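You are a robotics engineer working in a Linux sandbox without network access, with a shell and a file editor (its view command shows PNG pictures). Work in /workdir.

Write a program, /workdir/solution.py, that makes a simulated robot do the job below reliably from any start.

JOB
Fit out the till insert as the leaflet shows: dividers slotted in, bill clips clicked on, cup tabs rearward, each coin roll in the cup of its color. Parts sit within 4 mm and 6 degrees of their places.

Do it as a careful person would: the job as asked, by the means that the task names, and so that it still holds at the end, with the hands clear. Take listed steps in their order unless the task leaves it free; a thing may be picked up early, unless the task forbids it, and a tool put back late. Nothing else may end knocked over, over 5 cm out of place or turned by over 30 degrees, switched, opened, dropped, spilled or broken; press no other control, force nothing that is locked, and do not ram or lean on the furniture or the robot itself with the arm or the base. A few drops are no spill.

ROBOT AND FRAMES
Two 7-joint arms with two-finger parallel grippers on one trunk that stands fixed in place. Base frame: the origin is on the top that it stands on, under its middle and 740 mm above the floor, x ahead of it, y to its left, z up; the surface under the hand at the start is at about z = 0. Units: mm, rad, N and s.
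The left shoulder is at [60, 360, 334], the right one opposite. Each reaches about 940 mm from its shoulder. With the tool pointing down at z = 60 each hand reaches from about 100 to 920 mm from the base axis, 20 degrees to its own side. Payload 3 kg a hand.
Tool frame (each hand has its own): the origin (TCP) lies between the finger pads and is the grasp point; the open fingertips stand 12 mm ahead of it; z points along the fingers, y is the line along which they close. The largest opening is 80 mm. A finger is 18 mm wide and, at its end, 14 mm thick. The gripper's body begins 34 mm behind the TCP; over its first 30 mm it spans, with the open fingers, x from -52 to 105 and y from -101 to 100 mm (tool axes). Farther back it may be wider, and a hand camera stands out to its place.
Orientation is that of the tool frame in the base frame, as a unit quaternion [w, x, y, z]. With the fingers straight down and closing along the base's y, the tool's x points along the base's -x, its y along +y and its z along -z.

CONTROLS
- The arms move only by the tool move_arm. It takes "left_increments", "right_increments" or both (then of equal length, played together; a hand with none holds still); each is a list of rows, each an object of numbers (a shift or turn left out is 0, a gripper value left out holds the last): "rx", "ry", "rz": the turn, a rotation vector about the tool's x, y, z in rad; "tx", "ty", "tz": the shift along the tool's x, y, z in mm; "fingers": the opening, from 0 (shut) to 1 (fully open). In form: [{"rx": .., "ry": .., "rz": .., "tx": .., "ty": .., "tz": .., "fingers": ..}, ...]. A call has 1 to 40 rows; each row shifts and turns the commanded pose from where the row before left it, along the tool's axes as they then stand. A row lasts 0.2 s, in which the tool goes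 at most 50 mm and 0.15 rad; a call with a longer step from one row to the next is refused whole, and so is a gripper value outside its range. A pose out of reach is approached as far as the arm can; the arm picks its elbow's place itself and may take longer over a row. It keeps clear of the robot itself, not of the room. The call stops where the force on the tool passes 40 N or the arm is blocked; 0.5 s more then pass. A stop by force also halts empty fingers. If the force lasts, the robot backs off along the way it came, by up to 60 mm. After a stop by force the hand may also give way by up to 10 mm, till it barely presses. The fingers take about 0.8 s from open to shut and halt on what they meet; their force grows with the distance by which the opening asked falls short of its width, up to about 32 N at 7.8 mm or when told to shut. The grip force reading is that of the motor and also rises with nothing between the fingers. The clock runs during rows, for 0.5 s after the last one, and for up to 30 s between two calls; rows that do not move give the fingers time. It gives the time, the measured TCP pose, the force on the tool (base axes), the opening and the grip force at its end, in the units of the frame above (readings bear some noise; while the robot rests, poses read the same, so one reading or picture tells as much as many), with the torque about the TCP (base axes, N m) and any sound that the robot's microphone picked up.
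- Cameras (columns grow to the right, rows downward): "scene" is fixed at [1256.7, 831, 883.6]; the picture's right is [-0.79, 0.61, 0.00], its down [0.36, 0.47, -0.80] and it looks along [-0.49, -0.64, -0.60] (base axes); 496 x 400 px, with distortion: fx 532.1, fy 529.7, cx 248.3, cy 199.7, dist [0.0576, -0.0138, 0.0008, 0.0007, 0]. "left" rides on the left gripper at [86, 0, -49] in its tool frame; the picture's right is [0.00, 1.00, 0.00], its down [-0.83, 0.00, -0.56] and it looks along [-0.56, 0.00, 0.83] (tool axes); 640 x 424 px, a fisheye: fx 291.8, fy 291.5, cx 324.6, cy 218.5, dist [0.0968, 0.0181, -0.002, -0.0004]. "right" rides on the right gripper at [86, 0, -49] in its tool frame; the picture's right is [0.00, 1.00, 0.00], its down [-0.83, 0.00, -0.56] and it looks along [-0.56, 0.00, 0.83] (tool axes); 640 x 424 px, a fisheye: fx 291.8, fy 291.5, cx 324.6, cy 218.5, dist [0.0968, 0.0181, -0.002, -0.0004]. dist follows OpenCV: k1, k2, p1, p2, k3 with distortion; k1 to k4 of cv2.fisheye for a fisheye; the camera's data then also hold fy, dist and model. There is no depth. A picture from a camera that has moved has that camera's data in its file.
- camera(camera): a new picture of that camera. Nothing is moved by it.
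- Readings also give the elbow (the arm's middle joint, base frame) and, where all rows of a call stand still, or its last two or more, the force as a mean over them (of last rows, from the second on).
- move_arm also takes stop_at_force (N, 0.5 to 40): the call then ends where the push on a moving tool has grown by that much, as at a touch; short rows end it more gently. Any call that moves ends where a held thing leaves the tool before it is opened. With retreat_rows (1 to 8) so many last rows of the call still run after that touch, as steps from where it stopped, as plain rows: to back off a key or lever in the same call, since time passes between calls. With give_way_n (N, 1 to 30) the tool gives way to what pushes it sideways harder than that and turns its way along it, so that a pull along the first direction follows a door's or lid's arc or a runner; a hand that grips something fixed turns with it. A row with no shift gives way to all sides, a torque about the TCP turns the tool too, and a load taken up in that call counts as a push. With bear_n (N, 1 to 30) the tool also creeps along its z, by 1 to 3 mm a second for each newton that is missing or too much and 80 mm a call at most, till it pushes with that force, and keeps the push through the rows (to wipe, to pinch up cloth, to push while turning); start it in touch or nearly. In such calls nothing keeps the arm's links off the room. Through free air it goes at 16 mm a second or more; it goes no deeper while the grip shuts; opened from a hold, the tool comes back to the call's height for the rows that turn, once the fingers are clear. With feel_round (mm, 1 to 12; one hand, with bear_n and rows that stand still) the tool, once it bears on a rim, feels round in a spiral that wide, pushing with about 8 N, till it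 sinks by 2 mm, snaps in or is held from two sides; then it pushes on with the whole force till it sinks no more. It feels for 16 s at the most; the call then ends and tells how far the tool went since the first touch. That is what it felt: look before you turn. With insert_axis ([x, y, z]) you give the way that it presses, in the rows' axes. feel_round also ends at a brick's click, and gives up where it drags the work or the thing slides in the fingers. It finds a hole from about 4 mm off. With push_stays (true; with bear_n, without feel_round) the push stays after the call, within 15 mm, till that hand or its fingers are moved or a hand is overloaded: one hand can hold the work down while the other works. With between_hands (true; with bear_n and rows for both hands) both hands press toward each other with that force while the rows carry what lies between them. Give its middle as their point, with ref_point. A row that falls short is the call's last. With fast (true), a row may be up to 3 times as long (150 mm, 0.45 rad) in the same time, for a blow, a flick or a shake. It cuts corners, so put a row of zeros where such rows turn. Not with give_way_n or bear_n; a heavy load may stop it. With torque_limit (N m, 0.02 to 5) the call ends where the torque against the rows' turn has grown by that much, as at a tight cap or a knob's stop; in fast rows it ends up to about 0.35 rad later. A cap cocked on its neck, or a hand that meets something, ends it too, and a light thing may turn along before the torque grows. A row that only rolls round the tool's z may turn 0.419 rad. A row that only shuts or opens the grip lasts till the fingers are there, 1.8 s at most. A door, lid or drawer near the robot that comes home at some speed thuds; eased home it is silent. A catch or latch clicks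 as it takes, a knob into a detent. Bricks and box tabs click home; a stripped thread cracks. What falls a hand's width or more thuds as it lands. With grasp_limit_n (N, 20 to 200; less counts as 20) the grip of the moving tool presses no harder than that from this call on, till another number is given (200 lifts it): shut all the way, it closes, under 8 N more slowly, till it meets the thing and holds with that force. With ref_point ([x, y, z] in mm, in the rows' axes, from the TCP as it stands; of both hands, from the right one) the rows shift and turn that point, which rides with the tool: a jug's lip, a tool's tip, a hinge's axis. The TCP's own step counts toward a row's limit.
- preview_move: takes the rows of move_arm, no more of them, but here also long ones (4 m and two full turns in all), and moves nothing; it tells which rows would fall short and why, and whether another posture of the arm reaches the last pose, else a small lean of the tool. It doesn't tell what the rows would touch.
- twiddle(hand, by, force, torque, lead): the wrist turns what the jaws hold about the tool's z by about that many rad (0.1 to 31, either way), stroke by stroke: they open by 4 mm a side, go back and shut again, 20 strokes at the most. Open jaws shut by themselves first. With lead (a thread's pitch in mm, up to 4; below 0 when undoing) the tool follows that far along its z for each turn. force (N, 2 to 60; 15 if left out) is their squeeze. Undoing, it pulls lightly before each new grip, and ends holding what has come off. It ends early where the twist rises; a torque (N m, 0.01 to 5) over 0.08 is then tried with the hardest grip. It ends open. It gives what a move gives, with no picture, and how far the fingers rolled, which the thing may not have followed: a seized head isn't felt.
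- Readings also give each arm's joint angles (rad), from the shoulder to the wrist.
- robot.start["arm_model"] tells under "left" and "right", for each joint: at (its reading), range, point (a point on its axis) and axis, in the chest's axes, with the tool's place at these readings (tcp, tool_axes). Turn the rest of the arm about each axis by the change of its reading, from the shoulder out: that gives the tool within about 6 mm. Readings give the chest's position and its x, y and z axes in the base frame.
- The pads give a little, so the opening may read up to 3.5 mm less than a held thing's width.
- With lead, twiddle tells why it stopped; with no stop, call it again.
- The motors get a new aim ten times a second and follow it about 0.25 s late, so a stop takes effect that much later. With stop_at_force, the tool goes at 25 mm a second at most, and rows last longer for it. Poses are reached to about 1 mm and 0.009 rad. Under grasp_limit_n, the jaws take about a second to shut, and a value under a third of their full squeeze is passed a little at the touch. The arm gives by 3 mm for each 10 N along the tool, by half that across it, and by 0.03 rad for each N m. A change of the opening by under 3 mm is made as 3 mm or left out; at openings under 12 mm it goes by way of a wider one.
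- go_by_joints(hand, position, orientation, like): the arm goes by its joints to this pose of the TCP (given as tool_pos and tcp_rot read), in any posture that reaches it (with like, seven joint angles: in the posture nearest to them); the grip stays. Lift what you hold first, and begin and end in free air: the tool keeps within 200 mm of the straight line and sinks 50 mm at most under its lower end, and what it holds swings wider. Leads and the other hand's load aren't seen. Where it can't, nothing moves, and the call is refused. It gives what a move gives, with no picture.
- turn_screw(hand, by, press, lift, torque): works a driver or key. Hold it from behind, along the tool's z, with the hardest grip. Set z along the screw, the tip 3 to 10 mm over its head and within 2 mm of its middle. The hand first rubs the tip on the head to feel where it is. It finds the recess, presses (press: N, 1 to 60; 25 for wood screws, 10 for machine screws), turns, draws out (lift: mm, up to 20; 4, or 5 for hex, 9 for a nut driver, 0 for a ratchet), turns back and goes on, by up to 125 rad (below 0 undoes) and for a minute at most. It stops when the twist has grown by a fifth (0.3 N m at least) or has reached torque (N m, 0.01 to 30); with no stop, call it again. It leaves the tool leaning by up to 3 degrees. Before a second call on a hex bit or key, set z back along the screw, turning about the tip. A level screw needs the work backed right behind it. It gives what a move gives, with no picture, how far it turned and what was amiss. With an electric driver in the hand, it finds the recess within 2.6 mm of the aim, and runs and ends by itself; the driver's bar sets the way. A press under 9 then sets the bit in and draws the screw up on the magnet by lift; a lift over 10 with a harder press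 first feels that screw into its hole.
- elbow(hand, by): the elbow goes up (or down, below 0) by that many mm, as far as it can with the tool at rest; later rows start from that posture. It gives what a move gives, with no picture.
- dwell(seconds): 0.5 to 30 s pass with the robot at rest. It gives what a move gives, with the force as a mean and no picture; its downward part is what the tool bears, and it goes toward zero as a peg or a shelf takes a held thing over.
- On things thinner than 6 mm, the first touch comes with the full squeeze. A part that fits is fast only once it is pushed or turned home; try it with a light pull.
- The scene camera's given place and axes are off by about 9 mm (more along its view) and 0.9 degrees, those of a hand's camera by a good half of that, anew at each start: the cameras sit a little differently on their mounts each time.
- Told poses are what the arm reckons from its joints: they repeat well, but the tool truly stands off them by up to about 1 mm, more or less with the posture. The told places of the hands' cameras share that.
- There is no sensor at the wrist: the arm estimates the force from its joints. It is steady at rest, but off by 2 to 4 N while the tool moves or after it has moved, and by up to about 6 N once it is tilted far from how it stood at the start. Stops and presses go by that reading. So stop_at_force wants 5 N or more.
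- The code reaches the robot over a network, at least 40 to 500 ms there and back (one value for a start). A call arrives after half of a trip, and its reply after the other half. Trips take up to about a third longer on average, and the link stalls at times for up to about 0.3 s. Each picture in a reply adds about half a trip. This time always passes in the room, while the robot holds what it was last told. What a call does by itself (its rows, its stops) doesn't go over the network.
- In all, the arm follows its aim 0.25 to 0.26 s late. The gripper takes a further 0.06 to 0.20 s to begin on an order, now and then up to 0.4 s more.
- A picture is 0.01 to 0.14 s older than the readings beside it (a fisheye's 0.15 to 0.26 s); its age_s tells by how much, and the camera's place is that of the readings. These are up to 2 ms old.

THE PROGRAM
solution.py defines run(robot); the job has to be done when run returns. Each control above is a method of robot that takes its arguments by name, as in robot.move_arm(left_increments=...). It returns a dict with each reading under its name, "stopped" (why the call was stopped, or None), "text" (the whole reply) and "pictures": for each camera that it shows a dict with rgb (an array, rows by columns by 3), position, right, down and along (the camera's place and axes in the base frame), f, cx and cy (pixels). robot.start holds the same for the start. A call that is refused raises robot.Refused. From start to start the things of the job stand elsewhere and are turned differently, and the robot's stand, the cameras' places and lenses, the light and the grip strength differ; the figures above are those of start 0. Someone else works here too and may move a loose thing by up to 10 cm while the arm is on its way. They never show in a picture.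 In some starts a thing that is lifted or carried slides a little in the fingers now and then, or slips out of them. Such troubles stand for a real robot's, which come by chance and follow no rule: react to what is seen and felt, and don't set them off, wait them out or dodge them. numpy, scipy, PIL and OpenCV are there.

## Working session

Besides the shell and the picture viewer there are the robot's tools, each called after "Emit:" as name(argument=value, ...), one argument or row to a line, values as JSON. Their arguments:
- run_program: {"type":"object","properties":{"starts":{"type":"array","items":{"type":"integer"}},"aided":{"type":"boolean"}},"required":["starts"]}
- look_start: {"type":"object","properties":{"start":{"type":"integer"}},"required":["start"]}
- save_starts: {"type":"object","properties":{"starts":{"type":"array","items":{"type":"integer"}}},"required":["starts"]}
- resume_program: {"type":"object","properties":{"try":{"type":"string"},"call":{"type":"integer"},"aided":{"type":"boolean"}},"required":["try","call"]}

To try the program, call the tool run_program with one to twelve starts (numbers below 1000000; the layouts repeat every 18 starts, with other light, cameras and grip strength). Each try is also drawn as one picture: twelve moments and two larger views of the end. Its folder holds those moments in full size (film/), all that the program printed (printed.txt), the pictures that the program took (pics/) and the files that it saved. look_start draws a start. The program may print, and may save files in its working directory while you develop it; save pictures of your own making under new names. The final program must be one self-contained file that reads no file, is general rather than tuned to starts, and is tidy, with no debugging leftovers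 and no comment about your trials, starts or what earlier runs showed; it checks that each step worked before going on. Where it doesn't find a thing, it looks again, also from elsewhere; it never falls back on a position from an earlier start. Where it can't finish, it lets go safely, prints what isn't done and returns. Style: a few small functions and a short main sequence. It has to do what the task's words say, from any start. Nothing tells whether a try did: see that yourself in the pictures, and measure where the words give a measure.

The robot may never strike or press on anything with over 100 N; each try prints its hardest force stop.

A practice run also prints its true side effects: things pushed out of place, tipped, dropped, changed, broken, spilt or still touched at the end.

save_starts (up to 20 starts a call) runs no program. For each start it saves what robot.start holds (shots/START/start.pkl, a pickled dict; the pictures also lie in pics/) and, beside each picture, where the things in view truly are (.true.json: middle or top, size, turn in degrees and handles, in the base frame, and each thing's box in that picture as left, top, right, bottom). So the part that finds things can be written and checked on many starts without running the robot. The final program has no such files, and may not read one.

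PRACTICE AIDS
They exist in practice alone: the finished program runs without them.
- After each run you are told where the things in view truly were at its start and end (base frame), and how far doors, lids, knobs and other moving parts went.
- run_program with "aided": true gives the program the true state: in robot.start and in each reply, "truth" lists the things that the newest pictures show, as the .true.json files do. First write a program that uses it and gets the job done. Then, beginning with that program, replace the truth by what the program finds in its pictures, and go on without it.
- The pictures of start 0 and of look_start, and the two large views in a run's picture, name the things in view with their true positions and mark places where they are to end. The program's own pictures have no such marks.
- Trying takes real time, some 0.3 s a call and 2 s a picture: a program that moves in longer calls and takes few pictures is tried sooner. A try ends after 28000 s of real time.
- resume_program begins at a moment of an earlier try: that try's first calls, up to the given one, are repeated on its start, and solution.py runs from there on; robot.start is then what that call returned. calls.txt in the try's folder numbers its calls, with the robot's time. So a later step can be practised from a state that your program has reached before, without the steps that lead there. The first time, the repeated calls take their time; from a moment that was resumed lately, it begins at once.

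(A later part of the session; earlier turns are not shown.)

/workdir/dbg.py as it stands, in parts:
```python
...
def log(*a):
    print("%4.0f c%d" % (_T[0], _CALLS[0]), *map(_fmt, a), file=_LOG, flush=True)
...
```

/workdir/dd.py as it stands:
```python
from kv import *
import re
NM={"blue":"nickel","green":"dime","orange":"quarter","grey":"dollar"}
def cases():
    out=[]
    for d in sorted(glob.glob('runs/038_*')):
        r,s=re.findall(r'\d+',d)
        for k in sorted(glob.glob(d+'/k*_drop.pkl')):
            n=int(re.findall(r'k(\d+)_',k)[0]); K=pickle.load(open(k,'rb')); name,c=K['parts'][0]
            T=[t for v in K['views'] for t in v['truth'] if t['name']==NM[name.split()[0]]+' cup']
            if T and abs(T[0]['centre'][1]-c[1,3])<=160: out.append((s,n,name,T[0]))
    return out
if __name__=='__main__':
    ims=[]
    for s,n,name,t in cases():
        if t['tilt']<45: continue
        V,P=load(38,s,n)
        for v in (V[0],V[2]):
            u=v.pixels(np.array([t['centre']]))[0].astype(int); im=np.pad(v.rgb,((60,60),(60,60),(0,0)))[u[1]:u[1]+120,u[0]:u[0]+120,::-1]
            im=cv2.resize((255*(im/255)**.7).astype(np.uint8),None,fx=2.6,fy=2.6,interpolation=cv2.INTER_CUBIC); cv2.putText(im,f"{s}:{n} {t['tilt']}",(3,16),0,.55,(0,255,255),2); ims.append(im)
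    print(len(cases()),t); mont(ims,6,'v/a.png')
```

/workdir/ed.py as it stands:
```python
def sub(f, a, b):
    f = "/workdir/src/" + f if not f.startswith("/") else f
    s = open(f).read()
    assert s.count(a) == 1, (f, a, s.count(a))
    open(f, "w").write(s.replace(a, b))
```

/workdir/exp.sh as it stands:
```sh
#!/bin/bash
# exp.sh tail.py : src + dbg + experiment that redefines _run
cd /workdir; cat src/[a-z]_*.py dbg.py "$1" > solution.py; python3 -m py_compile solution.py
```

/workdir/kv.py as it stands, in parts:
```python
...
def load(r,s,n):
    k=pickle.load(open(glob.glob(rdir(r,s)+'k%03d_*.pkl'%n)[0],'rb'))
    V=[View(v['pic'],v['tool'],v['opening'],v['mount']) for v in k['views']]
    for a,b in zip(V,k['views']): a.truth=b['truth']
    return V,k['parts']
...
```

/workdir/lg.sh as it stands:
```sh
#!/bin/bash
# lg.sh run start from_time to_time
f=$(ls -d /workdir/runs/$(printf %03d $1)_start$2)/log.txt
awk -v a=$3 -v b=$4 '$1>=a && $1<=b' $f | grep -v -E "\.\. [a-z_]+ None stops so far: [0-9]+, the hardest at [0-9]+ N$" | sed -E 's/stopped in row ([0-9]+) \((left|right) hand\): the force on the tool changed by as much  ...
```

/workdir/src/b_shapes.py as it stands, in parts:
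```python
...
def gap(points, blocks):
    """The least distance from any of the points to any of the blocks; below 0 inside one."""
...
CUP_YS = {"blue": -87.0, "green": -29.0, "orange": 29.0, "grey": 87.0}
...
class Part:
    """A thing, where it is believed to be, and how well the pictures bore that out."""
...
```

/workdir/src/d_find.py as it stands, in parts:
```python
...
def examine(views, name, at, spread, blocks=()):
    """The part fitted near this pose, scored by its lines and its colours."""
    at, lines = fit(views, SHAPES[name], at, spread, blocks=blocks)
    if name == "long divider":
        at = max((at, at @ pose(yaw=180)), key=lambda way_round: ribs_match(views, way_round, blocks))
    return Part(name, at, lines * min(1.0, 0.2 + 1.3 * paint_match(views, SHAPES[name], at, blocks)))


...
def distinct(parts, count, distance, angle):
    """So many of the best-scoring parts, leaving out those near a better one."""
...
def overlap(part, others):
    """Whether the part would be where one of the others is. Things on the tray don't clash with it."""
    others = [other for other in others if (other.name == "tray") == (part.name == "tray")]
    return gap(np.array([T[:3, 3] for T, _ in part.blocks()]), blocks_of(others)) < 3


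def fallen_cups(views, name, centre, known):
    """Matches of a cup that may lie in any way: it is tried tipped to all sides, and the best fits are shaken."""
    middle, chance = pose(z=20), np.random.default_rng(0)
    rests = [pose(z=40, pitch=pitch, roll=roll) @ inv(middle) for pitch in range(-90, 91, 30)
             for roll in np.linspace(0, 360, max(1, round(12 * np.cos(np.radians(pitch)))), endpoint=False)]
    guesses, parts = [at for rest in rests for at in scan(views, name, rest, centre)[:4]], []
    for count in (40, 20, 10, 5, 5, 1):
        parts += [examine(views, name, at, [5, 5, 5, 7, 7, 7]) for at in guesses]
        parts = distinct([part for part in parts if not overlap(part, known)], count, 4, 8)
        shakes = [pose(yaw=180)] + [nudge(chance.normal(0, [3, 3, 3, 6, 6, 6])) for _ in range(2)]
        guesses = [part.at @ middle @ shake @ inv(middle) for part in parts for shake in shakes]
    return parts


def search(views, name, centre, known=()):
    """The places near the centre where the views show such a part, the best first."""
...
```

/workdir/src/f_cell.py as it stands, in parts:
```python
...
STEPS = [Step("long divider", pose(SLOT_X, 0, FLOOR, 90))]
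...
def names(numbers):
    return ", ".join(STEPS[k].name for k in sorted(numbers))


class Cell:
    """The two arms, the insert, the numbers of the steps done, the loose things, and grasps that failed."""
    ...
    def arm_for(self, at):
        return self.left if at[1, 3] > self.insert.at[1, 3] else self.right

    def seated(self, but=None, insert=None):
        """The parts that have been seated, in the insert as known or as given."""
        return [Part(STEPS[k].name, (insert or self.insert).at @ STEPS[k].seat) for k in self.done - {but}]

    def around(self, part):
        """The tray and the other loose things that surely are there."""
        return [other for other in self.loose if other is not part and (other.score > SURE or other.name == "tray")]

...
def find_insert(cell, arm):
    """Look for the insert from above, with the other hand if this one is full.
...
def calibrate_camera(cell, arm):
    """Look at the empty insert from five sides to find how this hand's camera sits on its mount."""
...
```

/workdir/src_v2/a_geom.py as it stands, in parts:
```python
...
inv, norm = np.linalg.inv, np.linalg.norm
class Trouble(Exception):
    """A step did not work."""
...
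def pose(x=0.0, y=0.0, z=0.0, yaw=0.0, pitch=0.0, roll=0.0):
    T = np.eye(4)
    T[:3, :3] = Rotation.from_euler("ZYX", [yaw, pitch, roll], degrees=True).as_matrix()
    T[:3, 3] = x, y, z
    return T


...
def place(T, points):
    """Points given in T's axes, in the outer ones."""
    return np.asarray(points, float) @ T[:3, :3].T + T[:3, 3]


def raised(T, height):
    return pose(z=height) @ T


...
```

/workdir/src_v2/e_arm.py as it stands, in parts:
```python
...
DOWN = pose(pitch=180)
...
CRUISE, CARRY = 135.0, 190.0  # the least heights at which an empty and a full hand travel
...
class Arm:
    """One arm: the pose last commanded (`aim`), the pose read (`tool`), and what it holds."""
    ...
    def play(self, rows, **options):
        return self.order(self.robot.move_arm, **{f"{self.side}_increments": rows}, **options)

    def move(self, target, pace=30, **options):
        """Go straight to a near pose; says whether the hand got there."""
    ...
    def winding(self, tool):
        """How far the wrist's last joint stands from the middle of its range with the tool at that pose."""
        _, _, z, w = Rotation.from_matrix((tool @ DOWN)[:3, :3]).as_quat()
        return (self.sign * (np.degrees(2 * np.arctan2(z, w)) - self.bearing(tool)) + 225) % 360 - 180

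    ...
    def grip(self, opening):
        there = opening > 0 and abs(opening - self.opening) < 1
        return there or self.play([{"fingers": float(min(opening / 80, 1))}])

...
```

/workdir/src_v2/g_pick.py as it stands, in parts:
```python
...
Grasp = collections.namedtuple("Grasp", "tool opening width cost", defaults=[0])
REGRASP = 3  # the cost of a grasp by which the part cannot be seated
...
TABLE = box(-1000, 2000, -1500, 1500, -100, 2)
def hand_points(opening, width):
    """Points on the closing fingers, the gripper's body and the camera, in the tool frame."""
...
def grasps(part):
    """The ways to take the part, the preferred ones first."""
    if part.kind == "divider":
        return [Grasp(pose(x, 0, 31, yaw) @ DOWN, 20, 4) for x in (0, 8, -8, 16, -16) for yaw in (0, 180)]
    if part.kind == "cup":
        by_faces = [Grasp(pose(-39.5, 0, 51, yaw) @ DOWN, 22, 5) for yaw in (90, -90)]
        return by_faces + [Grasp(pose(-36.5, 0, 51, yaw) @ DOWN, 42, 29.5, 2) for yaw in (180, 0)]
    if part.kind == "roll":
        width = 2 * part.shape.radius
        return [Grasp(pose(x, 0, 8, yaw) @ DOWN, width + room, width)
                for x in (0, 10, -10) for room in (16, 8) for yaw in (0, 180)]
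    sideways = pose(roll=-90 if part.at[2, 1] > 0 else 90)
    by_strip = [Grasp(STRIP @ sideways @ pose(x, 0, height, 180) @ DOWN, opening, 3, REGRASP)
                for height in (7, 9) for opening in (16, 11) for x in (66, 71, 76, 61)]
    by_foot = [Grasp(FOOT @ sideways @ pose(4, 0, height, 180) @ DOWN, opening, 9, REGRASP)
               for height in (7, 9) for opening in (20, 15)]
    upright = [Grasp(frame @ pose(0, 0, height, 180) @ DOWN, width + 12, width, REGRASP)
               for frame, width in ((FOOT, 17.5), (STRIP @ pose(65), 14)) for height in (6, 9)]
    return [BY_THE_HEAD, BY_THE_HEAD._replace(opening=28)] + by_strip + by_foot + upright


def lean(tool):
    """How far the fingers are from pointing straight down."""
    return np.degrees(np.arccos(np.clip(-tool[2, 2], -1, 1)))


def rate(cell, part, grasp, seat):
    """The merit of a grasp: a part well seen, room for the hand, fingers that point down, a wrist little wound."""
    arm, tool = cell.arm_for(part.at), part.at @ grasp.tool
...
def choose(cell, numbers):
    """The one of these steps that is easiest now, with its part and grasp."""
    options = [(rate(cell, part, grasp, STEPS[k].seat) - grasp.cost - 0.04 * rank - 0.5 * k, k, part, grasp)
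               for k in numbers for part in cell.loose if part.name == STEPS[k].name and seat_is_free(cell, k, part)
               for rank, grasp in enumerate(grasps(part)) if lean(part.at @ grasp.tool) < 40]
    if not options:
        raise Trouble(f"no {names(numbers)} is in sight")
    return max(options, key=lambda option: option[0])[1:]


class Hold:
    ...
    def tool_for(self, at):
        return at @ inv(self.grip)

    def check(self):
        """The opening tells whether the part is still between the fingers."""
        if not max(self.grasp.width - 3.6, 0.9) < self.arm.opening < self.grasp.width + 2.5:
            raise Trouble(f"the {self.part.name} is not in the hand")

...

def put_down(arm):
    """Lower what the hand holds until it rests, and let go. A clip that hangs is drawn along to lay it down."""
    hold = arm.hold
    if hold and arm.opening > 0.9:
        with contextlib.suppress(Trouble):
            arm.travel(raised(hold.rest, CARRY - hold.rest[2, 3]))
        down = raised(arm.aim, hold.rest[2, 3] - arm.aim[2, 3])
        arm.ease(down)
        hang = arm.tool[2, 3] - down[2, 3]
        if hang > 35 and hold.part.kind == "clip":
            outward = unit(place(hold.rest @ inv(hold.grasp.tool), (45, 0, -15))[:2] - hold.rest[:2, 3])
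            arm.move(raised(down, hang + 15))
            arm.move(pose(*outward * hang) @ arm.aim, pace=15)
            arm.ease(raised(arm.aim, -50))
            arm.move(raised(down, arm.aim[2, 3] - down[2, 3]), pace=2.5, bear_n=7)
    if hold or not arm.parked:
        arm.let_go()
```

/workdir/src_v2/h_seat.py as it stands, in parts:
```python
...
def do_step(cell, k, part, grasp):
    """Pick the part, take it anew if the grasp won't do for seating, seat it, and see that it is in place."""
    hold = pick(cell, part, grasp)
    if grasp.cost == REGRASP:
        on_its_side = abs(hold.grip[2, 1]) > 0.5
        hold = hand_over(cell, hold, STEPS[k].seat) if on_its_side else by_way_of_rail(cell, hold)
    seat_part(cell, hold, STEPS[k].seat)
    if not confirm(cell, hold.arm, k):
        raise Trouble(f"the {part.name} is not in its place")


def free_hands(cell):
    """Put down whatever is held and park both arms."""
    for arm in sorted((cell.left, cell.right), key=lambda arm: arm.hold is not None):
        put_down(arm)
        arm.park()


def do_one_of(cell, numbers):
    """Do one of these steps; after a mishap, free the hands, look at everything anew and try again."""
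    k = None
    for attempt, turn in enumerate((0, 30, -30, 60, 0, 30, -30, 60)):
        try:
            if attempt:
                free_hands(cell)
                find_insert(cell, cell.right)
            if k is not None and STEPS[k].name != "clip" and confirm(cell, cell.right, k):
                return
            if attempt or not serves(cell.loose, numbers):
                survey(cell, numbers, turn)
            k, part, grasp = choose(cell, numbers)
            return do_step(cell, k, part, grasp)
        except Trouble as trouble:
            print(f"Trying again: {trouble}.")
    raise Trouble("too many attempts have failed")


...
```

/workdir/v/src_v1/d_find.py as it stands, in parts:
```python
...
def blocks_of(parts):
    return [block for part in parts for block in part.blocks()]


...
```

```bash
cd /workdir && python3 - <<'EOF'
from ed import sub
sub("d_find.py", '''    """Matches of a cup that may lie in any way: it is tried tipped to all sides, and the best fits are shaken."""
''','''    """The best match of a cup that may lie in any way: it is tried tipped to all sides, and good fits are shaken.

    Upside down it shows few lines and matches too easily, so it is scored lower.
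    """
''')
sub("d_find.py", '''        parts += [examine(views, name, at, [5, 5, 5, 7, 7, 7]) for at in guesses]
        parts = distinct([part for part in parts if not overlap(part, known)], count, 4, 8)
''','''        fits = [examine(views, name, at, [5, 5, 5, 7, 7, 7]) for at in guesses]
        parts += [Part(name, part.at, part.score * (0.88 if part.at[2, 2] < -0.5 else 1)) for part in fits]
        parts = distinct([part for part in parts if not overlap(part, known)], count, 4, 8)
''')
sub("g_pick.py", '''    if part.kind == "cup":
        by_faces = [Grasp(pose(-39.5, 0, 51, yaw) @ DOWN, 22, 5) for yaw in (90, -90)]
        return by_faces + [Grasp(pose(-36.5, 0, 51, yaw) @ DOWN, 42, 29.5, 2) for yaw in (180, 0)]
    if part.kind == "roll":
        width = 2 * part.shape.radius
        return [Grasp(pose(x, 0, 8, yaw) @ DOWN, width + room, width)
                for x in (0, 10, -10) for room in (16, 8) for yaw in (0, 180)]
    sideways''','''    if part.kind == "roll":
        width = 2 * part.shape.radius
        return [Grasp(pose(x, 0, 8, yaw) @ DOWN, width + room, width)
                for x in (0, 10, -10) for room in (16, 8) for yaw in (0, 180)]
    return cup_grasps() if part.kind == "cup" else clip_grasps(part)


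def cup_grasps():
    """By the tab's faces or edges; a cup that has fallen over, by the tab from one side or by its long walls."""
    by_faces = [Grasp(pose(-39.5, 0, 51, yaw) @ DOWN, 22, 5) for yaw in (90, -90)]
    by_edges = [Grasp(pose(-36.5, 0, 51, yaw) @ DOWN, 42, 29.5, 2) for yaw in (180, 0)]
    from_a_side = [Grasp(pose(-39.5, 0, 44, yaw, slant) @ pose(z=8) @ DOWN, 20, 5, REGRASP)
                   for slant in (60, 75, 90) for yaw in (90, -90)]
    by_walls = [Grasp(pose(yaw=yaw) @ pose(32 * np.sin(np.radians(slant)), 0, 18, pitch=slant) @ DOWN, 72, 56, REGRASP)
                for slant in range(60, 181, 20) for yaw in (0, 180)]
    return by_faces + by_edges + from_a_side + by_walls


def clip_grasps(part):
    """By the head; where that has no room or lies on its side, by the strip or the foot."""
    sideways''')
sub("g_pick.py", '''        raise Trouble(f"no {names(numbers)} is in sight")''','''        raise Trouble(f"no {names(numbers)} is in sight that can be taken")''')
sub("g_pick.py", '''def put_down(arm):''','''def set_upright(cell, hold):
    """Put a fallen cup on the table beside the trays, leaning the hand so that the cup turns toward upright."""
    arm = hold.arm
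    hold.rest = pose(*cell.insert.at[:2, 3] + (-50, 530 * arm.sign), 25, 90 * arm.sign, 65) @ DOWN
    put_down(arm)


def put_down(arm):''')
sub("h_seat.py", '''    if grasp.cost == REGRASP:
''','''    if grasp.cost == REGRASP and part.kind == "cup":
        set_upright(cell, hold)
        raise Trouble(f"the {part.name} had fallen over")
    if grasp.cost == REGRASP:
''')
EOF
cat > t_plan2.py <<'EOF'
from dd import *
class A:
    def __init__(s,sign): s.sign=sign
    bearing=Arm.bearing; winding=Arm.winding
R={(s,n):(name,at) for s,n,name,at in pickle.load(open('tumble.pkl','rb'))}
for (s,n),(name,at) in R.items():
    V,P=load(38,s,n); cell=Cell.__new__(Cell); cell.left,cell.right=A(1),A(-1); cell.insert=Part(*P[1]); cell.failed=[]
    cell.done={k for k,st in enumerate(STEPS) if st.name in [p[0] for p in P[2:]]}
    part=Part(name,at,.7); cell.loose=[part]
    for nm in [f'{c} {k}' for c in CUP_YS for k in ('roll',)]:
        cell.loose+=[p for p in search(V,nm,P[0][1][:3,3])[:1] if p.score>.55]
    k=[k for k,st in enumerate(STEPS) if st.name==name][0]
    try:
        k,p,g=choose(cell,{k}); tool=p.at@g.tool
        room=gap(place(tool,hand_points(g.opening,g.width)),blocks_of([cell.insert]+cell.seated()+cell.around(part))+[TABLE])
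        print(s,n,name,'tilt %.0f'%np.degrees(np.arccos(at[2,2])),'w',g.width,'slant %.0f lean %.0f room %.1f z %.0f wind %.0f'%(lean(g.tool),lean(tool),room,tool[2,3],cell.arm_for(at).winding(tool)),'cam up' if tool[2,0]>0 else 'cam down')
    except Trouble as t: print(s,n,name,t)
EOF
time python3 t_plan2.py
```

```text
54 26 green cup tilt 26 w 5 slant 0 lean 26 room 42.5 z 61 wind -41 cam down
54 31 grey cup tilt 11 w 5 slant 0 lean 11 room 22.5 z 62 wind 148 cam up
54 35 grey cup tilt 158 w 56 slant 180 lean 22 room 7.2 z 38 wind 68 cam down
56 26 green cup tilt 159 w 56 slant 180 lean 21 room 5.0 z 36 wind -48 cam down
56 32 grey cup no grey cup is in sight that can be taken
58 23 green cup tilt 159 w 56 slant 160 lean 25 room 1.6 z 40 wind 35 cam down
60 14 green cup tilt 35 w 5 slant 0 lean 35 room 27.4 z 59 wind -38 cam up
60 17 blue cup tilt 86 w 5 slant 75 lean 13 room 4.0 z 52 wind -63 cam down
63 20 green cup tilt 34 w 5 slant 0 lean 34 room 4.2 z 56 wind -69 cam down
63 26 grey cup tilt 176 w 56 slant 140 lean 36 room 4.7 z 50 wind -93 cam down
65 14 blue cup tilt 41 w 5 slant 60 lean 19 room 44.4 z 61 wind -24 cam up
65 20 green cup tilt 59 w 5 slant 60 lean 2 room 34.4 z 58 wind -19 cam up
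65 24 orange cup tilt 59 w 5 slant 60 lean 1 room 36.5 z 57 wind 83 cam up
65 28 grey cup tilt 148 w 56 slant 120 lean 28 room 9.0 z 62 wind -114 cam down
68 14 blue cup tilt 79 w 5 slant 60 lean 19 room 16.8 z 41 wind -16 cam down
68 17 green cup tilt 34 w 5 slant 0 lean 34 room 17.0 z 60 wind 70 cam down
68 20 orange cup tilt 17 w 5 slant 0 lean 17 room 19.1 z 61 wind -9 cam up
71 23 blue cup tilt 165 w 56 slant 160 lean 6 room 14.9 z 32 wind 54 cam down
71 29 green cup tilt 11 w 5 slant 0 lean 11 room 46.1 z 65 wind -16 cam up
real	1m29.464s
user	1m24.508s
sys	0m3.691s
```

```bash
cd /workdir && cat > x6.py <<'EOF'

_dropped = set(); _line_up = line_up; _rng = []
def line_up(cell, hold, seat, height):
    if hold.part.kind == "cup" and hold.part.name not in _dropped and len(_dropped) < 3:
        _dropped.add(hold.part.name); arm = hold.arm; rng = _rng[0]
        goal = hold.tool_for(cell.insert.at @ seat); top = raised(goal, CARRY - goal[2, 3]); up = raised(arm.aim, CARRY - arm.aim[2, 3])
        arm.move(up); way = top[:3, 3] - up[:3, 3]; share = rng.uniform(0.2, 0.9)
        way_t = up[:3, :3].T @ way; count = int(norm(way) / 40) + 1
        rows = [dict(zip(("tx", "ty", "tz"), (way_t / count).tolist())) for _ in range(count)]
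        rows[max(0, int(share * count) - 1)]["fingers"] = 0.1
        arm.play(rows); arm.aim = arm.tool; arm.robot.dwell(seconds=2); arm.grip(0)
        log("DROP", hold.part.name, share); hold.check()
    return _line_up(cell, hold, seat, height)
def _run(robot):
    cell = Cell(robot)
    find_insert(cell, cell.left)
    for arm in (cell.left, cell.right): calibrate_camera(cell, arm)
    _rng.append(np.random.default_rng(int(abs(cell.insert.at[1, 3]) * 1000)))
    cups = {6, 7, 8, 9}
    try:
        do_one_of(cell, {0})
        while cups - cell.done: do_one_of(cell, cups - cell.done)
    except Trouble as t: print("GIVE UP", t)
    free_hands(cell); print("left:", names(cups - cell.done))
EOF
sed -i 's/print(f"Trying again: {trouble}.")/print(f"Trying again: {trouble}.")/' src/h_seat.py; ./exp.sh x6.py; awk 'length>120' src/*.py
```

```text
(no output)
```

Emit:
run_program(
  starts=[56,58,60,65,68,71],
  aided=true,
)

```text
start 56: the program ran to its end; ended at 1088 s after 516 calls; force stops 0; side effects: none; picture: runs/039_start56/film.png
truly, at the start (base frame, mm): till insert middle [543.0, 69.0, 22.0], turned 90.0 degrees; long divider middle [447.0, 350.0, 22.0], turned 90.0 degrees; short divider middle [605.0, 239.0, 22.0], turned -180.0 degrees; short divider middle [605.0, 279.0, 22.0], turned -180.0 degrees; nickel cup middle [578.0, -213.0, 31.0], turned 104.0 degrees; nickel roll middle [470.0, -148.0, 15.0], turned 90.0 degrees; dime cup middle [582.0, -311.0, 31.0], turned 66.0 degrees; dime roll middle [524.0, 451.0, 13.0], turned 90.0 degrees; quarter cup middle [465.0, -325.0, 31.0], turned 92.0 degrees; quarter roll middle [521.0, 342.0, 16.0], turned 130.0 degrees; dollar cup middle [465.0, -237.0, 31.0], turned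 95.0 degrees; dollar roll middle [600.0, -148.0, 18.0], turned 90.0 degrees; bill clip middle [640.0, 337.0, 27.0], turned 90.0 degrees; bill clip middle [640.0, 395.0, 27.0], turned 90.0 degrees; bill clip middle [639.0, 453.0, 27.0], turned 90.0 degrees; divider tray middle [564.0, 351.0, 17.0], turned 90.0 degrees
truly, at the end (base frame, mm): till insert middle [543.0, 70.0, 22.0], turned 90.0 degrees; long divider middle [584.0, 70.0, 22.0], turned 90.0 degrees; short divider middle [605.0, 239.0, 22.0], turned -180.0 degrees; short divider middle [605.0, 279.0, 22.0], turned -180.0 degrees; nickel cup middle [638.0, -18.0, 31.0], turned 90.0 degrees; nickel roll middle [470.0, -148.0, 15.0], turned 90.0 degrees; dime cup middle [638.0, 42.0, 31.0], turned 90.0 degrees; dime roll middle [524.0, 451.0, 13.0], turned 90.0 degrees; quarter cup middle [639.0, 99.0, 31.0], turned 90.0 degrees; quarter roll middle [520.0, 342.0, 16.0], turned 130.0 degrees; dollar cup middle [637.0, 158.0, 31.0], turned 90.0 degrees; dollar roll middle [600.0, -148.0, 18.0], turned 90.0 degrees; bill clip middle [640.0, 337.0, 27.0], turned 90.0 degrees; bill clip middle [640.0, 395.0, 27.0], turned 90.0 degrees; bill clip middle [639.0, 453.0, 27.0], turned 90.0 degrees; divider tray middle [564.0, 351.0, 17.0], turned 90.0 degrees
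Trying again: the blue cup is not in the hand.
Trying again: the green cup is not in the hand.
Trying again: the orange cup is not in the hand.
Trying again: the orange cup had fallen over.
left: 
VERDICT divider x3 199.1mm 0deg; cup x4 1.4mm 0deg; roll x4 425.6mm 40deg; clip x3 355.8mm 0deg;

start 58: the program ran to its end; ended at 1046 s after 530 calls; force stops 0; side effects: none; picture: runs/039_start58/film.png
truly, at the start (base frame, mm): till insert middle [504.0, 50.0, 22.0], turned 91.0 degrees; long divider middle [413.0, 340.0, 22.0], turned 90.0 degrees; short divider middle [570.0, 228.0, 22.0], turned 180.0 degrees; short divider middle [570.0, 268.0, 22.0], turned 180.0 degrees; nickel cup middle [609.0, -239.0, 31.0], turned 82.0 degrees; nickel roll middle [489.0, -143.0, 15.0], turned 86.0 degrees; dime cup middle [603.0, -327.0, 31.0], turned 85.0 degrees; dime roll middle [490.0, 440.0, 13.0], turned 90.0 degrees; quarter cup middle [473.0, -319.0, 31.0], turned 88.0 degrees; quarter roll middle [482.0, 353.0, 16.0], turned -169.0 degrees; dollar cup middle [479.0, -231.0, 31.0], turned 91.0 degrees; dollar roll middle [619.0, -151.0, 18.0], turned 86.0 degrees; bill clip middle [606.0, 325.0, 27.0], turned 90.0 degrees; bill clip middle [606.0, 383.0, 27.0], turned 90.0 degrees; bill clip middle [639.0, 544.0, 10.0], turned 17.0 degrees; divider tray middle [530.0, 340.0, 17.0], turned 90.0 degrees
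truly, at the end (base frame, mm): till insert middle [504.0, 51.0, 22.0], turned 91.0 degrees; long divider middle [546.0, 52.0, 22.0], turned 91.0 degrees; short divider middle [570.0, 228.0, 22.0], turned 180.0 degrees; short divider middle [570.0, 268.0, 22.0], turned 180.0 degrees; nickel cup middle [600.0, -34.0, 31.0], turned 91.0 degrees; nickel roll middle [489.0, -143.0, 15.0], turned 86.0 degrees; dime cup middle [600.0, 24.0, 31.0], turned 91.0 degrees; dime roll middle [490.0, 440.0, 13.0], turned 90.0 degrees; quarter cup middle [598.0, 81.0, 31.0], turned 91.0 degrees; quarter roll middle [482.0, 353.0, 17.0], turned -169.0 degrees; dollar cup middle [597.0, 141.0, 31.0], turned 91.0 degrees; dollar roll middle [619.0, -151.0, 18.0], turned 86.0 degrees; bill clip middle [605.0, 325.0, 27.0], turned 90.0 degrees; bill clip middle [606.0, 383.0, 27.0], turned 90.0 degrees; bill clip middle [639.0, 544.0, 10.0], turned 17.0 degrees; divider tray middle [530.0, 340.0, 17.0], turned 90.0 degrees
Trying again: the blue cup is not in the hand.
Trying again: the green cup is not in the hand.
Trying again: the orange cup is not in the hand.
Trying again: the blue cup is not where it was.
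Trying again: the blue cup had fallen over.
left: 
VERDICT divider x3 208.9mm 1deg; cup x4 1.4mm 0deg; roll x4 430.5mm 80deg; clip x3 473.1mm 90deg;

start 60: the program ran to its end; ended at 1195 s after 569 calls; force stops 0; side effects: none; picture: runs/039_start60/film.png
truly, at the start (base frame, mm): till insert middle [470.0, 14.0, 22.0], turned 93.0 degrees; long divider middle [359.0, 298.0, 22.0], turned 90.0 degrees; short divider middle [518.0, 187.0, 22.0], turned -180.0 degrees; short divider middle [518.0, 227.0, 22.0], turned -180.0 degrees; nickel cup middle [578.0, -282.0, 31.0], turned -68.0 degrees; nickel roll middle [447.0, -199.0, 15.0], turned 88.0 degrees; dime cup middle [567.0, -380.0, 31.0], turned 87.0 degrees; dime roll middle [436.0, 399.0, 13.0], turned 90.0 degrees; quarter cup middle [437.0, -376.0, 31.0], turned 90.0 degrees; quarter roll middle [437.0, 339.0, 16.0], turned 90.0 degrees; dollar cup middle [448.0, -274.0, 31.0], turned -14.0 degrees; dollar roll middle [564.0, -199.0, 18.0], turned -83.0 degrees; bill clip middle [447.0, 284.0, 14.0], turned -156.0 degrees; bill clip middle [560.0, 292.0, 14.0], turned 104.0 degrees; bill clip middle [630.0, 410.0, 18.0], turned -171.0 degrees; divider tray middle [477.0, 299.0, 17.0], turned 90.0 degrees
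truly, at the end (base frame, mm): till insert middle [470.0, 15.0, 22.0], turned 93.0 degrees; long divider middle [512.0, 18.0, 22.0], turned 93.0 degrees; short divider middle [518.0, 187.0, 22.0], turned -180.0 degrees; short divider middle [518.0, 227.0, 22.0], turned -180.0 degrees; nickel cup middle [568.0, -66.0, 31.0], turned 93.0 degrees; nickel roll middle [447.0, -199.0, 15.0], turned 88.0 degrees; dime cup middle [565.0, -10.0, 31.0], turned 93.0 degrees; dime roll middle [436.0, 399.0, 13.0], turned 90.0 degrees; quarter cup middle [563.0, 49.0, 31.0], turned 93.0 degrees; quarter roll middle [437.0, 339.0, 17.0], turned 90.0 degrees; dollar cup middle [559.0, 107.0, 31.0], turned 93.0 degrees; dollar roll middle [564.0, -199.0, 18.0], turned -83.0 degrees; bill clip middle [447.0, 284.0, 14.0], turned -156.0 degrees; bill clip middle [560.0, 292.0, 14.0], turned 104.0 degrees; bill clip middle [630.0, 410.0, 18.0], turned -171.0 degrees; divider tray middle [477.0, 299.0, 17.0], turned 90.0 degrees
Trying again: the green cup is not in the hand.
Trying again: the blue cup is not in the hand.
Trying again: the orange cup is not in the hand.
Trying again: the blue cup had fallen over.
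Trying again: the green cup had fallen over.
left: 
VERDICT divider x3 197.7mm 3deg; cup x4 1.7mm 0deg; roll x4 428.3mm 5deg; clip x3 408.0mm 111deg;

start 65: the program ran to its end; ended at 1028 s after 480 calls; force stops 0; side effects: none; picture: runs/039_start65/film.png
truly, at the start (base frame, mm): till insert middle [509.0, 51.0, 22.0], turned 91.0 degrees; long divider middle [428.0, 363.0, 22.0], turned 87.0 degrees; short divider middle [581.0, 245.0, 22.0], turned 177.0 degrees; short divider middle [582.0, 285.0, 22.0], turned 177.0 degrees; nickel cup middle [603.0, -239.0, 31.0], turned 84.0 degrees; nickel roll middle [482.0, -145.0, 15.0], turned 88.0 degrees; dime cup middle [600.0, -327.0, 31.0], turned 87.0 degrees; dime roll middle [510.0, 460.0, 13.0], turned 87.0 degrees; quarter cup middle [438.0, -324.0, 31.0], turned -11.0 degrees; quarter roll middle [507.0, 400.0, 16.0], turned 87.0 degrees; dollar cup middle [473.0, -234.0, 31.0], turned 93.0 degrees; dollar roll middle [612.0, -151.0, 18.0], turned 88.0 degrees; bill clip middle [620.0, 340.0, 27.0], turned 87.0 degrees; bill clip middle [623.0, 398.0, 27.0], turned 87.0 degrees; bill clip middle [631.0, 460.0, 16.0], turned 71.0 degrees; divider tray middle [546.0, 358.0, 17.0], turned 87.0 degrees
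truly, at the end (base frame, mm): till insert middle [509.0, 52.0, 22.0], turned 91.0 degrees; long divider middle [552.0, 52.0, 22.0], turned 92.0 degrees; short divider middle [581.0, 245.0, 22.0], turned 177.0 degrees; short divider middle [582.0, 285.0, 22.0], turned 177.0 degrees; nickel cup middle [607.0, -34.0, 31.0], turned 91.0 degrees; nickel roll middle [482.0, -145.0, 15.0], turned 88.0 degrees; dime cup middle [604.0, 25.0, 31.0], turned 91.0 degrees; dime roll middle [510.0, 460.0, 13.0], turned 87.0 degrees; quarter cup middle [603.0, 83.0, 31.0], turned 91.0 degrees; quarter roll middle [507.0, 400.0, 16.0], turned 87.0 degrees; dollar cup middle [601.0, 141.0, 31.0], turned 91.0 degrees; dollar roll middle [612.0, -151.0, 18.0], turned 88.0 degrees; bill clip middle [620.0, 340.0, 27.0], turned 87.0 degrees; bill clip middle [623.0, 398.0, 27.0], turned 87.0 degrees; bill clip middle [631.0, 460.0, 16.0], turned 71.0 degrees; divider tray middle [546.0, 358.0, 17.0], turned 87.0 degrees
Trying again: the blue cup is not in the hand.
Trying again: the green cup is not in the hand.
Trying again: the orange cup is not in the hand.
Trying again: the orange cup had fallen over.
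left: 
VERDICT divider x3 226.3mm 4deg; cup x4 1.6mm 0deg; roll x4 445.5mm 4deg; clip x3 392.9mm 90deg;

start 68: the program ran to its end; ended at 3563 s after 1317 calls; force stops 0; side effects: none; picture: runs/039_start68/film.png
truly, at the start (base frame, mm): till insert middle [516.0, 65.0, 22.0], turned 89.0 degrees; long divider middle [443.0, 366.0, 22.0], turned 86.0 degrees; short divider middle [593.0, 243.0, 22.0], turned 176.0 degrees; short divider middle [595.0, 283.0, 22.0], turned 176.0 degrees; nickel cup middle [593.0, -232.0, 31.0], turned 84.0 degrees; nickel roll middle [472.0, -138.0, 15.0], turned 88.0 degrees; dime cup middle [563.0, -321.0, 31.0], turned 0.0 degrees; dime roll middle [528.0, 460.0, 13.0], turned 86.0 degrees; quarter cup middle [459.0, -314.0, 31.0], turned 90.0 degrees; quarter roll middle [512.0, 365.0, 16.0], turned -65.0 degrees; dollar cup middle [463.0, -227.0, 31.0], turned 93.0 degrees; dollar roll middle [602.0, -143.0, 18.0], turned 88.0 degrees; bill clip middle [634.0, 338.0, 27.0], turned 87.0 degrees; bill clip middle [642.0, 386.0, 14.0], turned -88.0 degrees; bill clip middle [643.0, 453.0, 27.0], turned 86.0 degrees; divider tray middle [560.0, 358.0, 17.0], turned 86.0 degrees
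truly, at the end (base frame, mm): till insert middle [517.0, 66.0, 22.0], turned 89.0 degrees; long divider middle [558.0, 65.0, 22.0], turned 89.0 degrees; short divider middle [593.0, 243.0, 22.0], turned 176.0 degrees; short divider middle [595.0, 283.0, 22.0], turned 176.0 degrees; nickel cup middle [430.0, -456.0, 27.0], turned -92.0 degrees; nickel roll middle [472.0, -138.0, 15.0], turned 88.0 degrees; dime cup middle [610.0, 34.0, 31.0], turned 89.0 degrees; dime roll middle [528.0, 460.0, 13.0], turned 86.0 degrees; quarter cup middle [624.0, -24.0, 26.0], turned 89.0 degrees; quarter roll middle [512.0, 365.0, 16.0], turned -65.0 degrees; dollar cup middle [613.0, 151.0, 31.0], turned 89.0 degrees; dollar roll middle [602.0, -143.0, 18.0], turned 88.0 degrees; bill clip middle [634.0, 338.0, 27.0], turned 87.0 degrees; bill clip middle [642.0, 386.0, 14.0], turned -88.0 degrees; bill clip middle [643.0, 453.0, 27.0], turned 86.0 degrees; divider tray middle [560.0, 358.0, 17.0], turned 86.0 degrees
Trying again: the blue cup is not in the hand.
Trying again: the green cup is not in the hand.
Trying again: the orange cup is not in the hand.
Trying again: the green cup is not in the hand.
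Trying again: the green cup has slipped in the hand.
Trying again: the blue cup had fallen over.
Trying again: the blue cup is not in the hand.
Trying again: the green cup is not in the hand.
Trying again: no blue cup, green cup, orange cup is in sight that can be taken.
Trying again: the blue cup is not in the hand.
solution.py:1413: UserWarning: Gimbal lock detected. Setting third angle to zero since it is not possible to uniquely determine all angles.
  _wrap(_G, "choose", lambda r, c, cell, n: log("grasp", r[0], r[1].name, rate(cell, r[1], r[2], STEPS[r[0]].seat) - r[2].cost, r[1].at, r[2].tool, r[2][1:]))
Trying again: the orange cup is not where it was.
Trying again: the blue cup is not in the hand.
Trying again: the fingers catch on something.
Trying again: the blue cup is not in the hand.
Trying again: the orange cup is not where it was.
Trying again: the blue cup is not in the hand.
Trying again: the fingers catch on something.
GIVE UP too many attempts have failed
left: blue cup, orange cup
VERDICT divider x3 213.4mm 3deg; cup x4 469.4mm 179deg; roll x4 432.8mm 26deg; clip x3 373.3mm 177deg;

start 71: the program ran to its end; ended at 1128 s after 506 calls; force stops 0; side effects: none; picture: runs/039_start71/film.png
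truly, at the start (base frame, mm): till insert middle [508.0, 43.0, 22.0], turned 90.0 degrees; long divider middle [443.0, 348.0, 22.0], turned 89.0 degrees; short divider middle [598.0, 232.0, 22.0], turned 179.0 degrees; short divider middle [598.0, 272.0, 22.0], turned 179.0 degrees; nickel cup middle [595.0, -237.0, 31.0], turned 86.0 degrees; nickel roll middle [470.0, -148.0, 15.0], turned 90.0 degrees; dime cup middle [595.0, -325.0, 31.0], turned 89.0 degrees; dime roll middle [522.0, 446.0, 13.0], turned 89.0 degrees; quarter cup middle [465.0, -325.0, 31.0], turned 92.0 degrees; quarter roll middle [521.0, 386.0, 16.0], turned 89.0 degrees; dollar cup middle [468.0, -223.0, 31.0], turned 14.0 degrees; dollar roll middle [600.0, -148.0, 18.0], turned 90.0 degrees; bill clip middle [573.0, 336.0, 14.0], turned -99.0 degrees; bill clip middle [636.0, 386.0, 27.0], turned 89.0 degrees; bill clip middle [658.0, 427.0, 14.0], turned 25.0 degrees; divider tray middle [560.0, 345.0, 17.0], turned 89.0 degrees
truly, at the end (base frame, mm): till insert middle [508.0, 44.0, 22.0], turned 90.0 degrees; long divider middle [549.0, 43.0, 22.0], turned 90.0 degrees; short divider middle [598.0, 232.0, 22.0], turned 179.0 degrees; short divider middle [598.0, 272.0, 22.0], turned 179.0 degrees; nickel cup middle [602.0, -43.0, 31.0], turned 90.0 degrees; nickel roll middle [471.0, -148.0, 15.0], turned 90.0 degrees; dime cup middle [602.0, 15.0, 31.0], turned 90.0 degrees; dime roll middle [522.0, 446.0, 13.0], turned 89.0 degrees; quarter cup middle [603.0, 72.0, 31.0], turned 90.0 degrees; quarter roll middle [521.0, 386.0, 16.0], turned 89.0 degrees; dollar cup middle [602.0, 131.0, 31.0], turned 90.0 degrees; dollar roll middle [600.0, -148.0, 18.0], turned 90.0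 degrees; bill clip middle [573.0, 336.0, 14.0], turned -99.0 degrees; bill clip middle [636.0, 386.0, 27.0], turned 89.0 degrees; bill clip middle [658.0, 427.0, 14.0], turned 25.0 degrees; divider tray middle [560.0, 345.0, 17.0], turned 89.0 degrees
Trying again: the blue cup is not in the hand.
Trying again: the green cup is not in the hand.
Trying again: the orange cup is not in the hand.
solution.py:1413: UserWarning: Gimbal lock detected. Setting third angle to zero since it is not possible to uniquely determine all angles.
  _wrap(_G, "choose", lambda r, c, cell, n: log("grasp", r[0], r[1].name, rate(cell, r[1], r[2], STEPS[r[0]].seat) - r[2].cost, r[1].at, r[2].tool, r[2][1:]))
Trying again: the orange cup had fallen over.
left: 
VERDICT divider x3 230.2mm 1deg; cup x4 1.0mm 0deg; roll x4 438.6mm 1deg; clip x3 386.5mm 171deg;
```

```bash
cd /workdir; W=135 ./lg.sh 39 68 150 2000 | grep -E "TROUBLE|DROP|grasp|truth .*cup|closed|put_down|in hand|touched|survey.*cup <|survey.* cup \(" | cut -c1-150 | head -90
```

```text
 175 c69 closed long divider 3.50 [0.3 0.2 -0.3 0.2 -0.1 -0.2]
 188 c75 in hand long divider 0.60 [-0.0 1.0 0.0 -0.0 -0.0 -0.1] w 3.50 #5
 194 c78 in hand long divider 0.66 [0.7 0.0 0.2 0.0 -0.0 -0.0] w 3.50 #8
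 194 c78 in hand long divider 0.61 [-0.0 0.0 -0.0 -0.0 -0.0 -0.0] w 3.50 #9
 226 c97 grasp 6 blue cup 5.43 <592.3 -232.1 4.4 | -6.5 0.2 -0.0> <-39.5 0.0 51.0 | -90.0 0.0 180.0> (22 5 0)
 252 c112 closed blue cup 4.50 [-0.1 -0.3 -0.6 0.1 -0.0 -0.1]
 263 c117 DROP blue cup 0.42
 263 c117 TROUBLE the blue cup is not in the hand
 266 c119 let go put_down
 274 c124 truth nickel cup [596.0, -182.0, 40.0] 86.00 37
 319 c148 survey -290 blue cup (0.73 <596.6 -165.4 18.7 | -4.6 0.4 37.1>)
 319 c148 survey -290 green cup (0.76 <562.6 -320.7 4.2 | -90.2 -0.3 -0.4>) (0.27 <528.1 -320.1 5.0 | 89.9 -0.0 1.8>)
 319 c148 survey -290 orange cup (0.75 <459.2 -313.6 4.7 | -0.6 0.0 0.6>)
 319 c148 survey -290 grey cup (0.78 <463.1 -226.1 4.4 | 2.4 -0.0 0.1>) (0.34 <538.4 -16.0 -0.7 | -92.1 -4.1 3.1>)
 364 c158 grasp 7 green cup 5.11 <562.6 -320.7 4.2 | -90.2 -0.3 -0.4> <-39.5 0.0 51.0 | -90.0 0.0 180.0> (22 5 0)
 412 c173 closed green cup 4.50 [-0.7 0.3 0.6 0.2 -0.1 -0.1]
 424 c178 DROP green cup 0.35
 424 c178 TROUBLE the green cup is not in the hand
 427 c180 let go put_down
 437 c185 truth nickel cup [594.0, -182.0, 40.0] 82.00 39
 437 c185 truth dime cup [557.0, -247.0, 42.0] 7.00 16
 483 c209 survey -290 blue cup (0.62 <596.5 -165.5 19.5 | -8.2 0.3 39.4>)
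 483 c209 survey -290 green cup (0.70 <557.6 -239.4 15.5 | -81.8 15.1 3.7>)
 483 c209 survey -290 orange cup (0.79 <458.9 -314.3 4.0 | -0.8 0.6 -0.1>) (0.32 <460.5 -276.0 1.2 | 2.1 -0.4 6.4>)
 483 c209 survey -290 grey cup (0.77 <462.8 -226.4 4.2 | 2.3 0.6 -0.0>) (0.40 <604.8 18.0 3.3 | 178.4 1.4 -2.4>)
 531 c219 grasp 8 orange cup 5.29 <458.9 -314.3 4.0 | -0.8 0.6 -0.1> <-39.5 0.0 51.0 | -90.0 0.0 180.0> (22 5 0)
 580 c232 closed orange cup 4.50 [-0.1 0.3 0.1 -0.1 -0.2 -0.2]
 592 c237 DROP orange cup 0.87
 592 c237 TROUBLE the orange cup is not in the hand
 596 c239 let go put_down
 605 c244 truth quarter cup [623.0, -9.0, 27.0] 85.00 158
 665 c274 survey -290 blue cup (0.58 <596.5 -165.2 19.7 | -8.1 0.2 39.2>)
 665 c274 survey -290 green cup (0.71 <558.1 -239.5 16.5 | -82.1 14.3 3.9>)
 665 c274 survey -290 orange cup (0.57 <612.3 -9.6 52.6 | 175.4 20.3 176.3>) (0.32 <615.2 0.2 3.9 | 1.8 0.7 -1.8>)
 665 c274 survey -290 grey cup (0.76 <463.5 -226.1 4.7 | 2.3 -0.2 -0.1>) (0.36 <428.5 -29.8 -0.6 | 178.1 0.7 7.7>)
 711 c284 grasp 9 grey cup 5.39 <463.5 -226.1 4.7 | 2.3 -0.2 -0.1> <-39.5 0.0 51.0 | -90.0 0.0 180.0> (22 5 0)
 748 c297 closed grey cup 4.50 [-0.1 0.0 0.6 0.1 0.2 -0.2]
 761 c303 truth dollar cup [613.0, 149.0, 92.0] 89.00 0
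 761 c303 in hand grey cup 0.78 [-0.4 -0.2 0.2 -0.0 0.2 0.1] w 4.50 #38
 780 c314 truth dollar cup [612.0, 150.0, 31.0] 89.00 0
 785 c317 grasp 7 green cup 4.12 <558.1 -239.5 16.5 | -82.1 14.3 3.9> <-39.5 0.0 51.0 | -90.0 0.0 180.0> (22 5 0)
 808 c331 closed green cup 4.50 [-0.3 -0.1 -0.4 -0.2 -0.1 -0.3]
 820 c337 truth nickel cup [588.0, -186.0, 40.0] 77.00 36
 820 c337 truth dime cup [610.0, 33.0, 93.0] 88.00 1
 820 c337 in hand green cup 0.77 [0.6 0.1 -0.9 0.1 -0.1 0.1] w 4.50 #44
 827 c341 TROUBLE the green cup is not in the hand
 837 c344 put_down True <552.8 -213.7 76.1 | -172.6 3.3 164.9>
 840 c346 let go put_down
 852 c352 truth nickel cup [581.0, -193.0, 40.0] 64.00 51
 852 c352 truth dime cup [550.0, -244.0, 41.0] 7.00 13
 852 c352 truth quarter cup [622.0, -15.0, 27.0] 91.00 159
 909 c382 survey -290 blue cup (0.54 <590.6 -174.5 23.1 | -26.5 -0.4 51.1>)
 909 c382 survey -290 green cup (0.63 <552.1 -241.9 9.4 | -82.9 4.5 5.4>)
 909 c382 survey -290 orange cup (0.55 <609.1 -18.2 61.9 | -179.6 23.9 168.1>) (0.33 <615.9 -23.5 4.6 | 178.7 -0.1 -6.9>)
 954 c392 grasp 7 green cup 2.93 <552.1 -241.9 9.4 | -82.9 4.5 5.4> <-36.5 0.0 51.0 | -0.0 0.0 180.0> (42 29.50 2)
1000 c406 closed green cup 29.50 [-0.2 -0.2 0.1 0.2 -0.1 -0.4]
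1011 c412 truth nickel cup [583.0, -188.0, 40.0] 65.00 40
1011 c412 truth dime cup [611.0, 33.0, 95.0] 88.00 2
1011 c412 truth quarter cup [622.0, -15.0, 29.0] 91.00 161
1011 c412 in hand green cup 0.79 [1.5 0.2 -2.0 0.0 -2.2 0.9] w 29.50 #54
1030 c422 truth dime cup [416.0, -477.0, 292.0] -51.00 20
1061 c433 truth dime cup [614.0, 33.0, 108.0] 88.00 22
1061 c433 in hand green cup 0.33 [-2.4 0.1 -2.1 0.0 -7.7 0.5] w 29.50 #56
1071 c438 truth dime cup [615.0, 34.0, 113.0] 89.00 30
1071 c438 TROUBLE the green cup has slipped in the hand
1071 c438 in hand green cup 0.32 [-0.7 1.0 -0.3 -0.0 -0.3 0.6] w 29.50 #58
1083 c441 put_down True <542.3 -211.3 70.8 | -82.2 7.1 -172.8>
1086 c443 let go put_down
1095 c449 truth dime cup [552.0, -258.0, 31.0] 4.00 0
1158 c479 survey -290 blue cup (0.69 <590.6 -172.0 20.6 | -25.3 0.3 40.6>)
1158 c479 survey -290 green cup (0.70 <551.7 -257.9 4.6 | -86.2 0.3 -0.8>)
1158 c479 survey -290 orange cup (0.53 <623.5 -60.4 15.4 | 4.7 -7.2 -75.3>)
1206 c489 grasp 6 blue cup 2.84 <590.6 -172.0 20.6 | -25.3 0.3 40.6> <-39.5 6.9 48.0 | -90.0 -60.0 -180.0> (20 5 3)
1258 c504 closed blue cup 4.70 [0.3 0.6 0.1 -0.2 -0.0 -0.1]
1273 c508 put_down False <466.6 -465.6 49.1 | 90.0 -64.8 180.0>
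1276 c510 let go put_down
1276 c510 TROUBLE the blue cup had fallen over
1279 c512 let go put_down
1290 c518 truth nickel cup [427.0, -457.0, 27.0] -91.00 0
1351 c548 survey -290 blue cup (0.74 <429.2 -454.6 4.3 | 179.0 1.1 -0.4>)
1351 c548 survey -290 green cup (0.74 <552.4 -258.7 4.3 | -86.3 -0.3 0.1>)
1351 c548 survey -290 orange cup (0.54 <612.5 -17.2 53.9 | 179.6 22.9 177.2>) (0.27 <615.2 -6.2 6.6 | 5.4 -0.6 -0.6>)
1396 c558 grasp 6 blue cup 4.46 <429.2 -454.6 4.3 | 179.0 1.1 -0.4> <-39.5 0.0 51.0 | -90.0 0.0 180.0> (22 5 0)
1448 c573 closed blue cup 4.50 [-1.1 -0.2 0.1 -0.0 0.2 0.1]
1461 c579 truth nickel cup [609.0, -24.0, 93.0] 89.00 1
1461 c579 in hand blue cup 0.74 [0.0 0.0 -1.1 0.1 0.3 -0.0] w 4.50 #75
1468 c583 TROUBLE the blue cup is not in the hand
1482 c586 put_down True <467.3 -457.9 50.7 | 88.9 -0.3 -179.7>
1485 c588 let go put_down
1498 c594 truth quarter cup [622.0, -15.0, 27.0] 89.00 159
```

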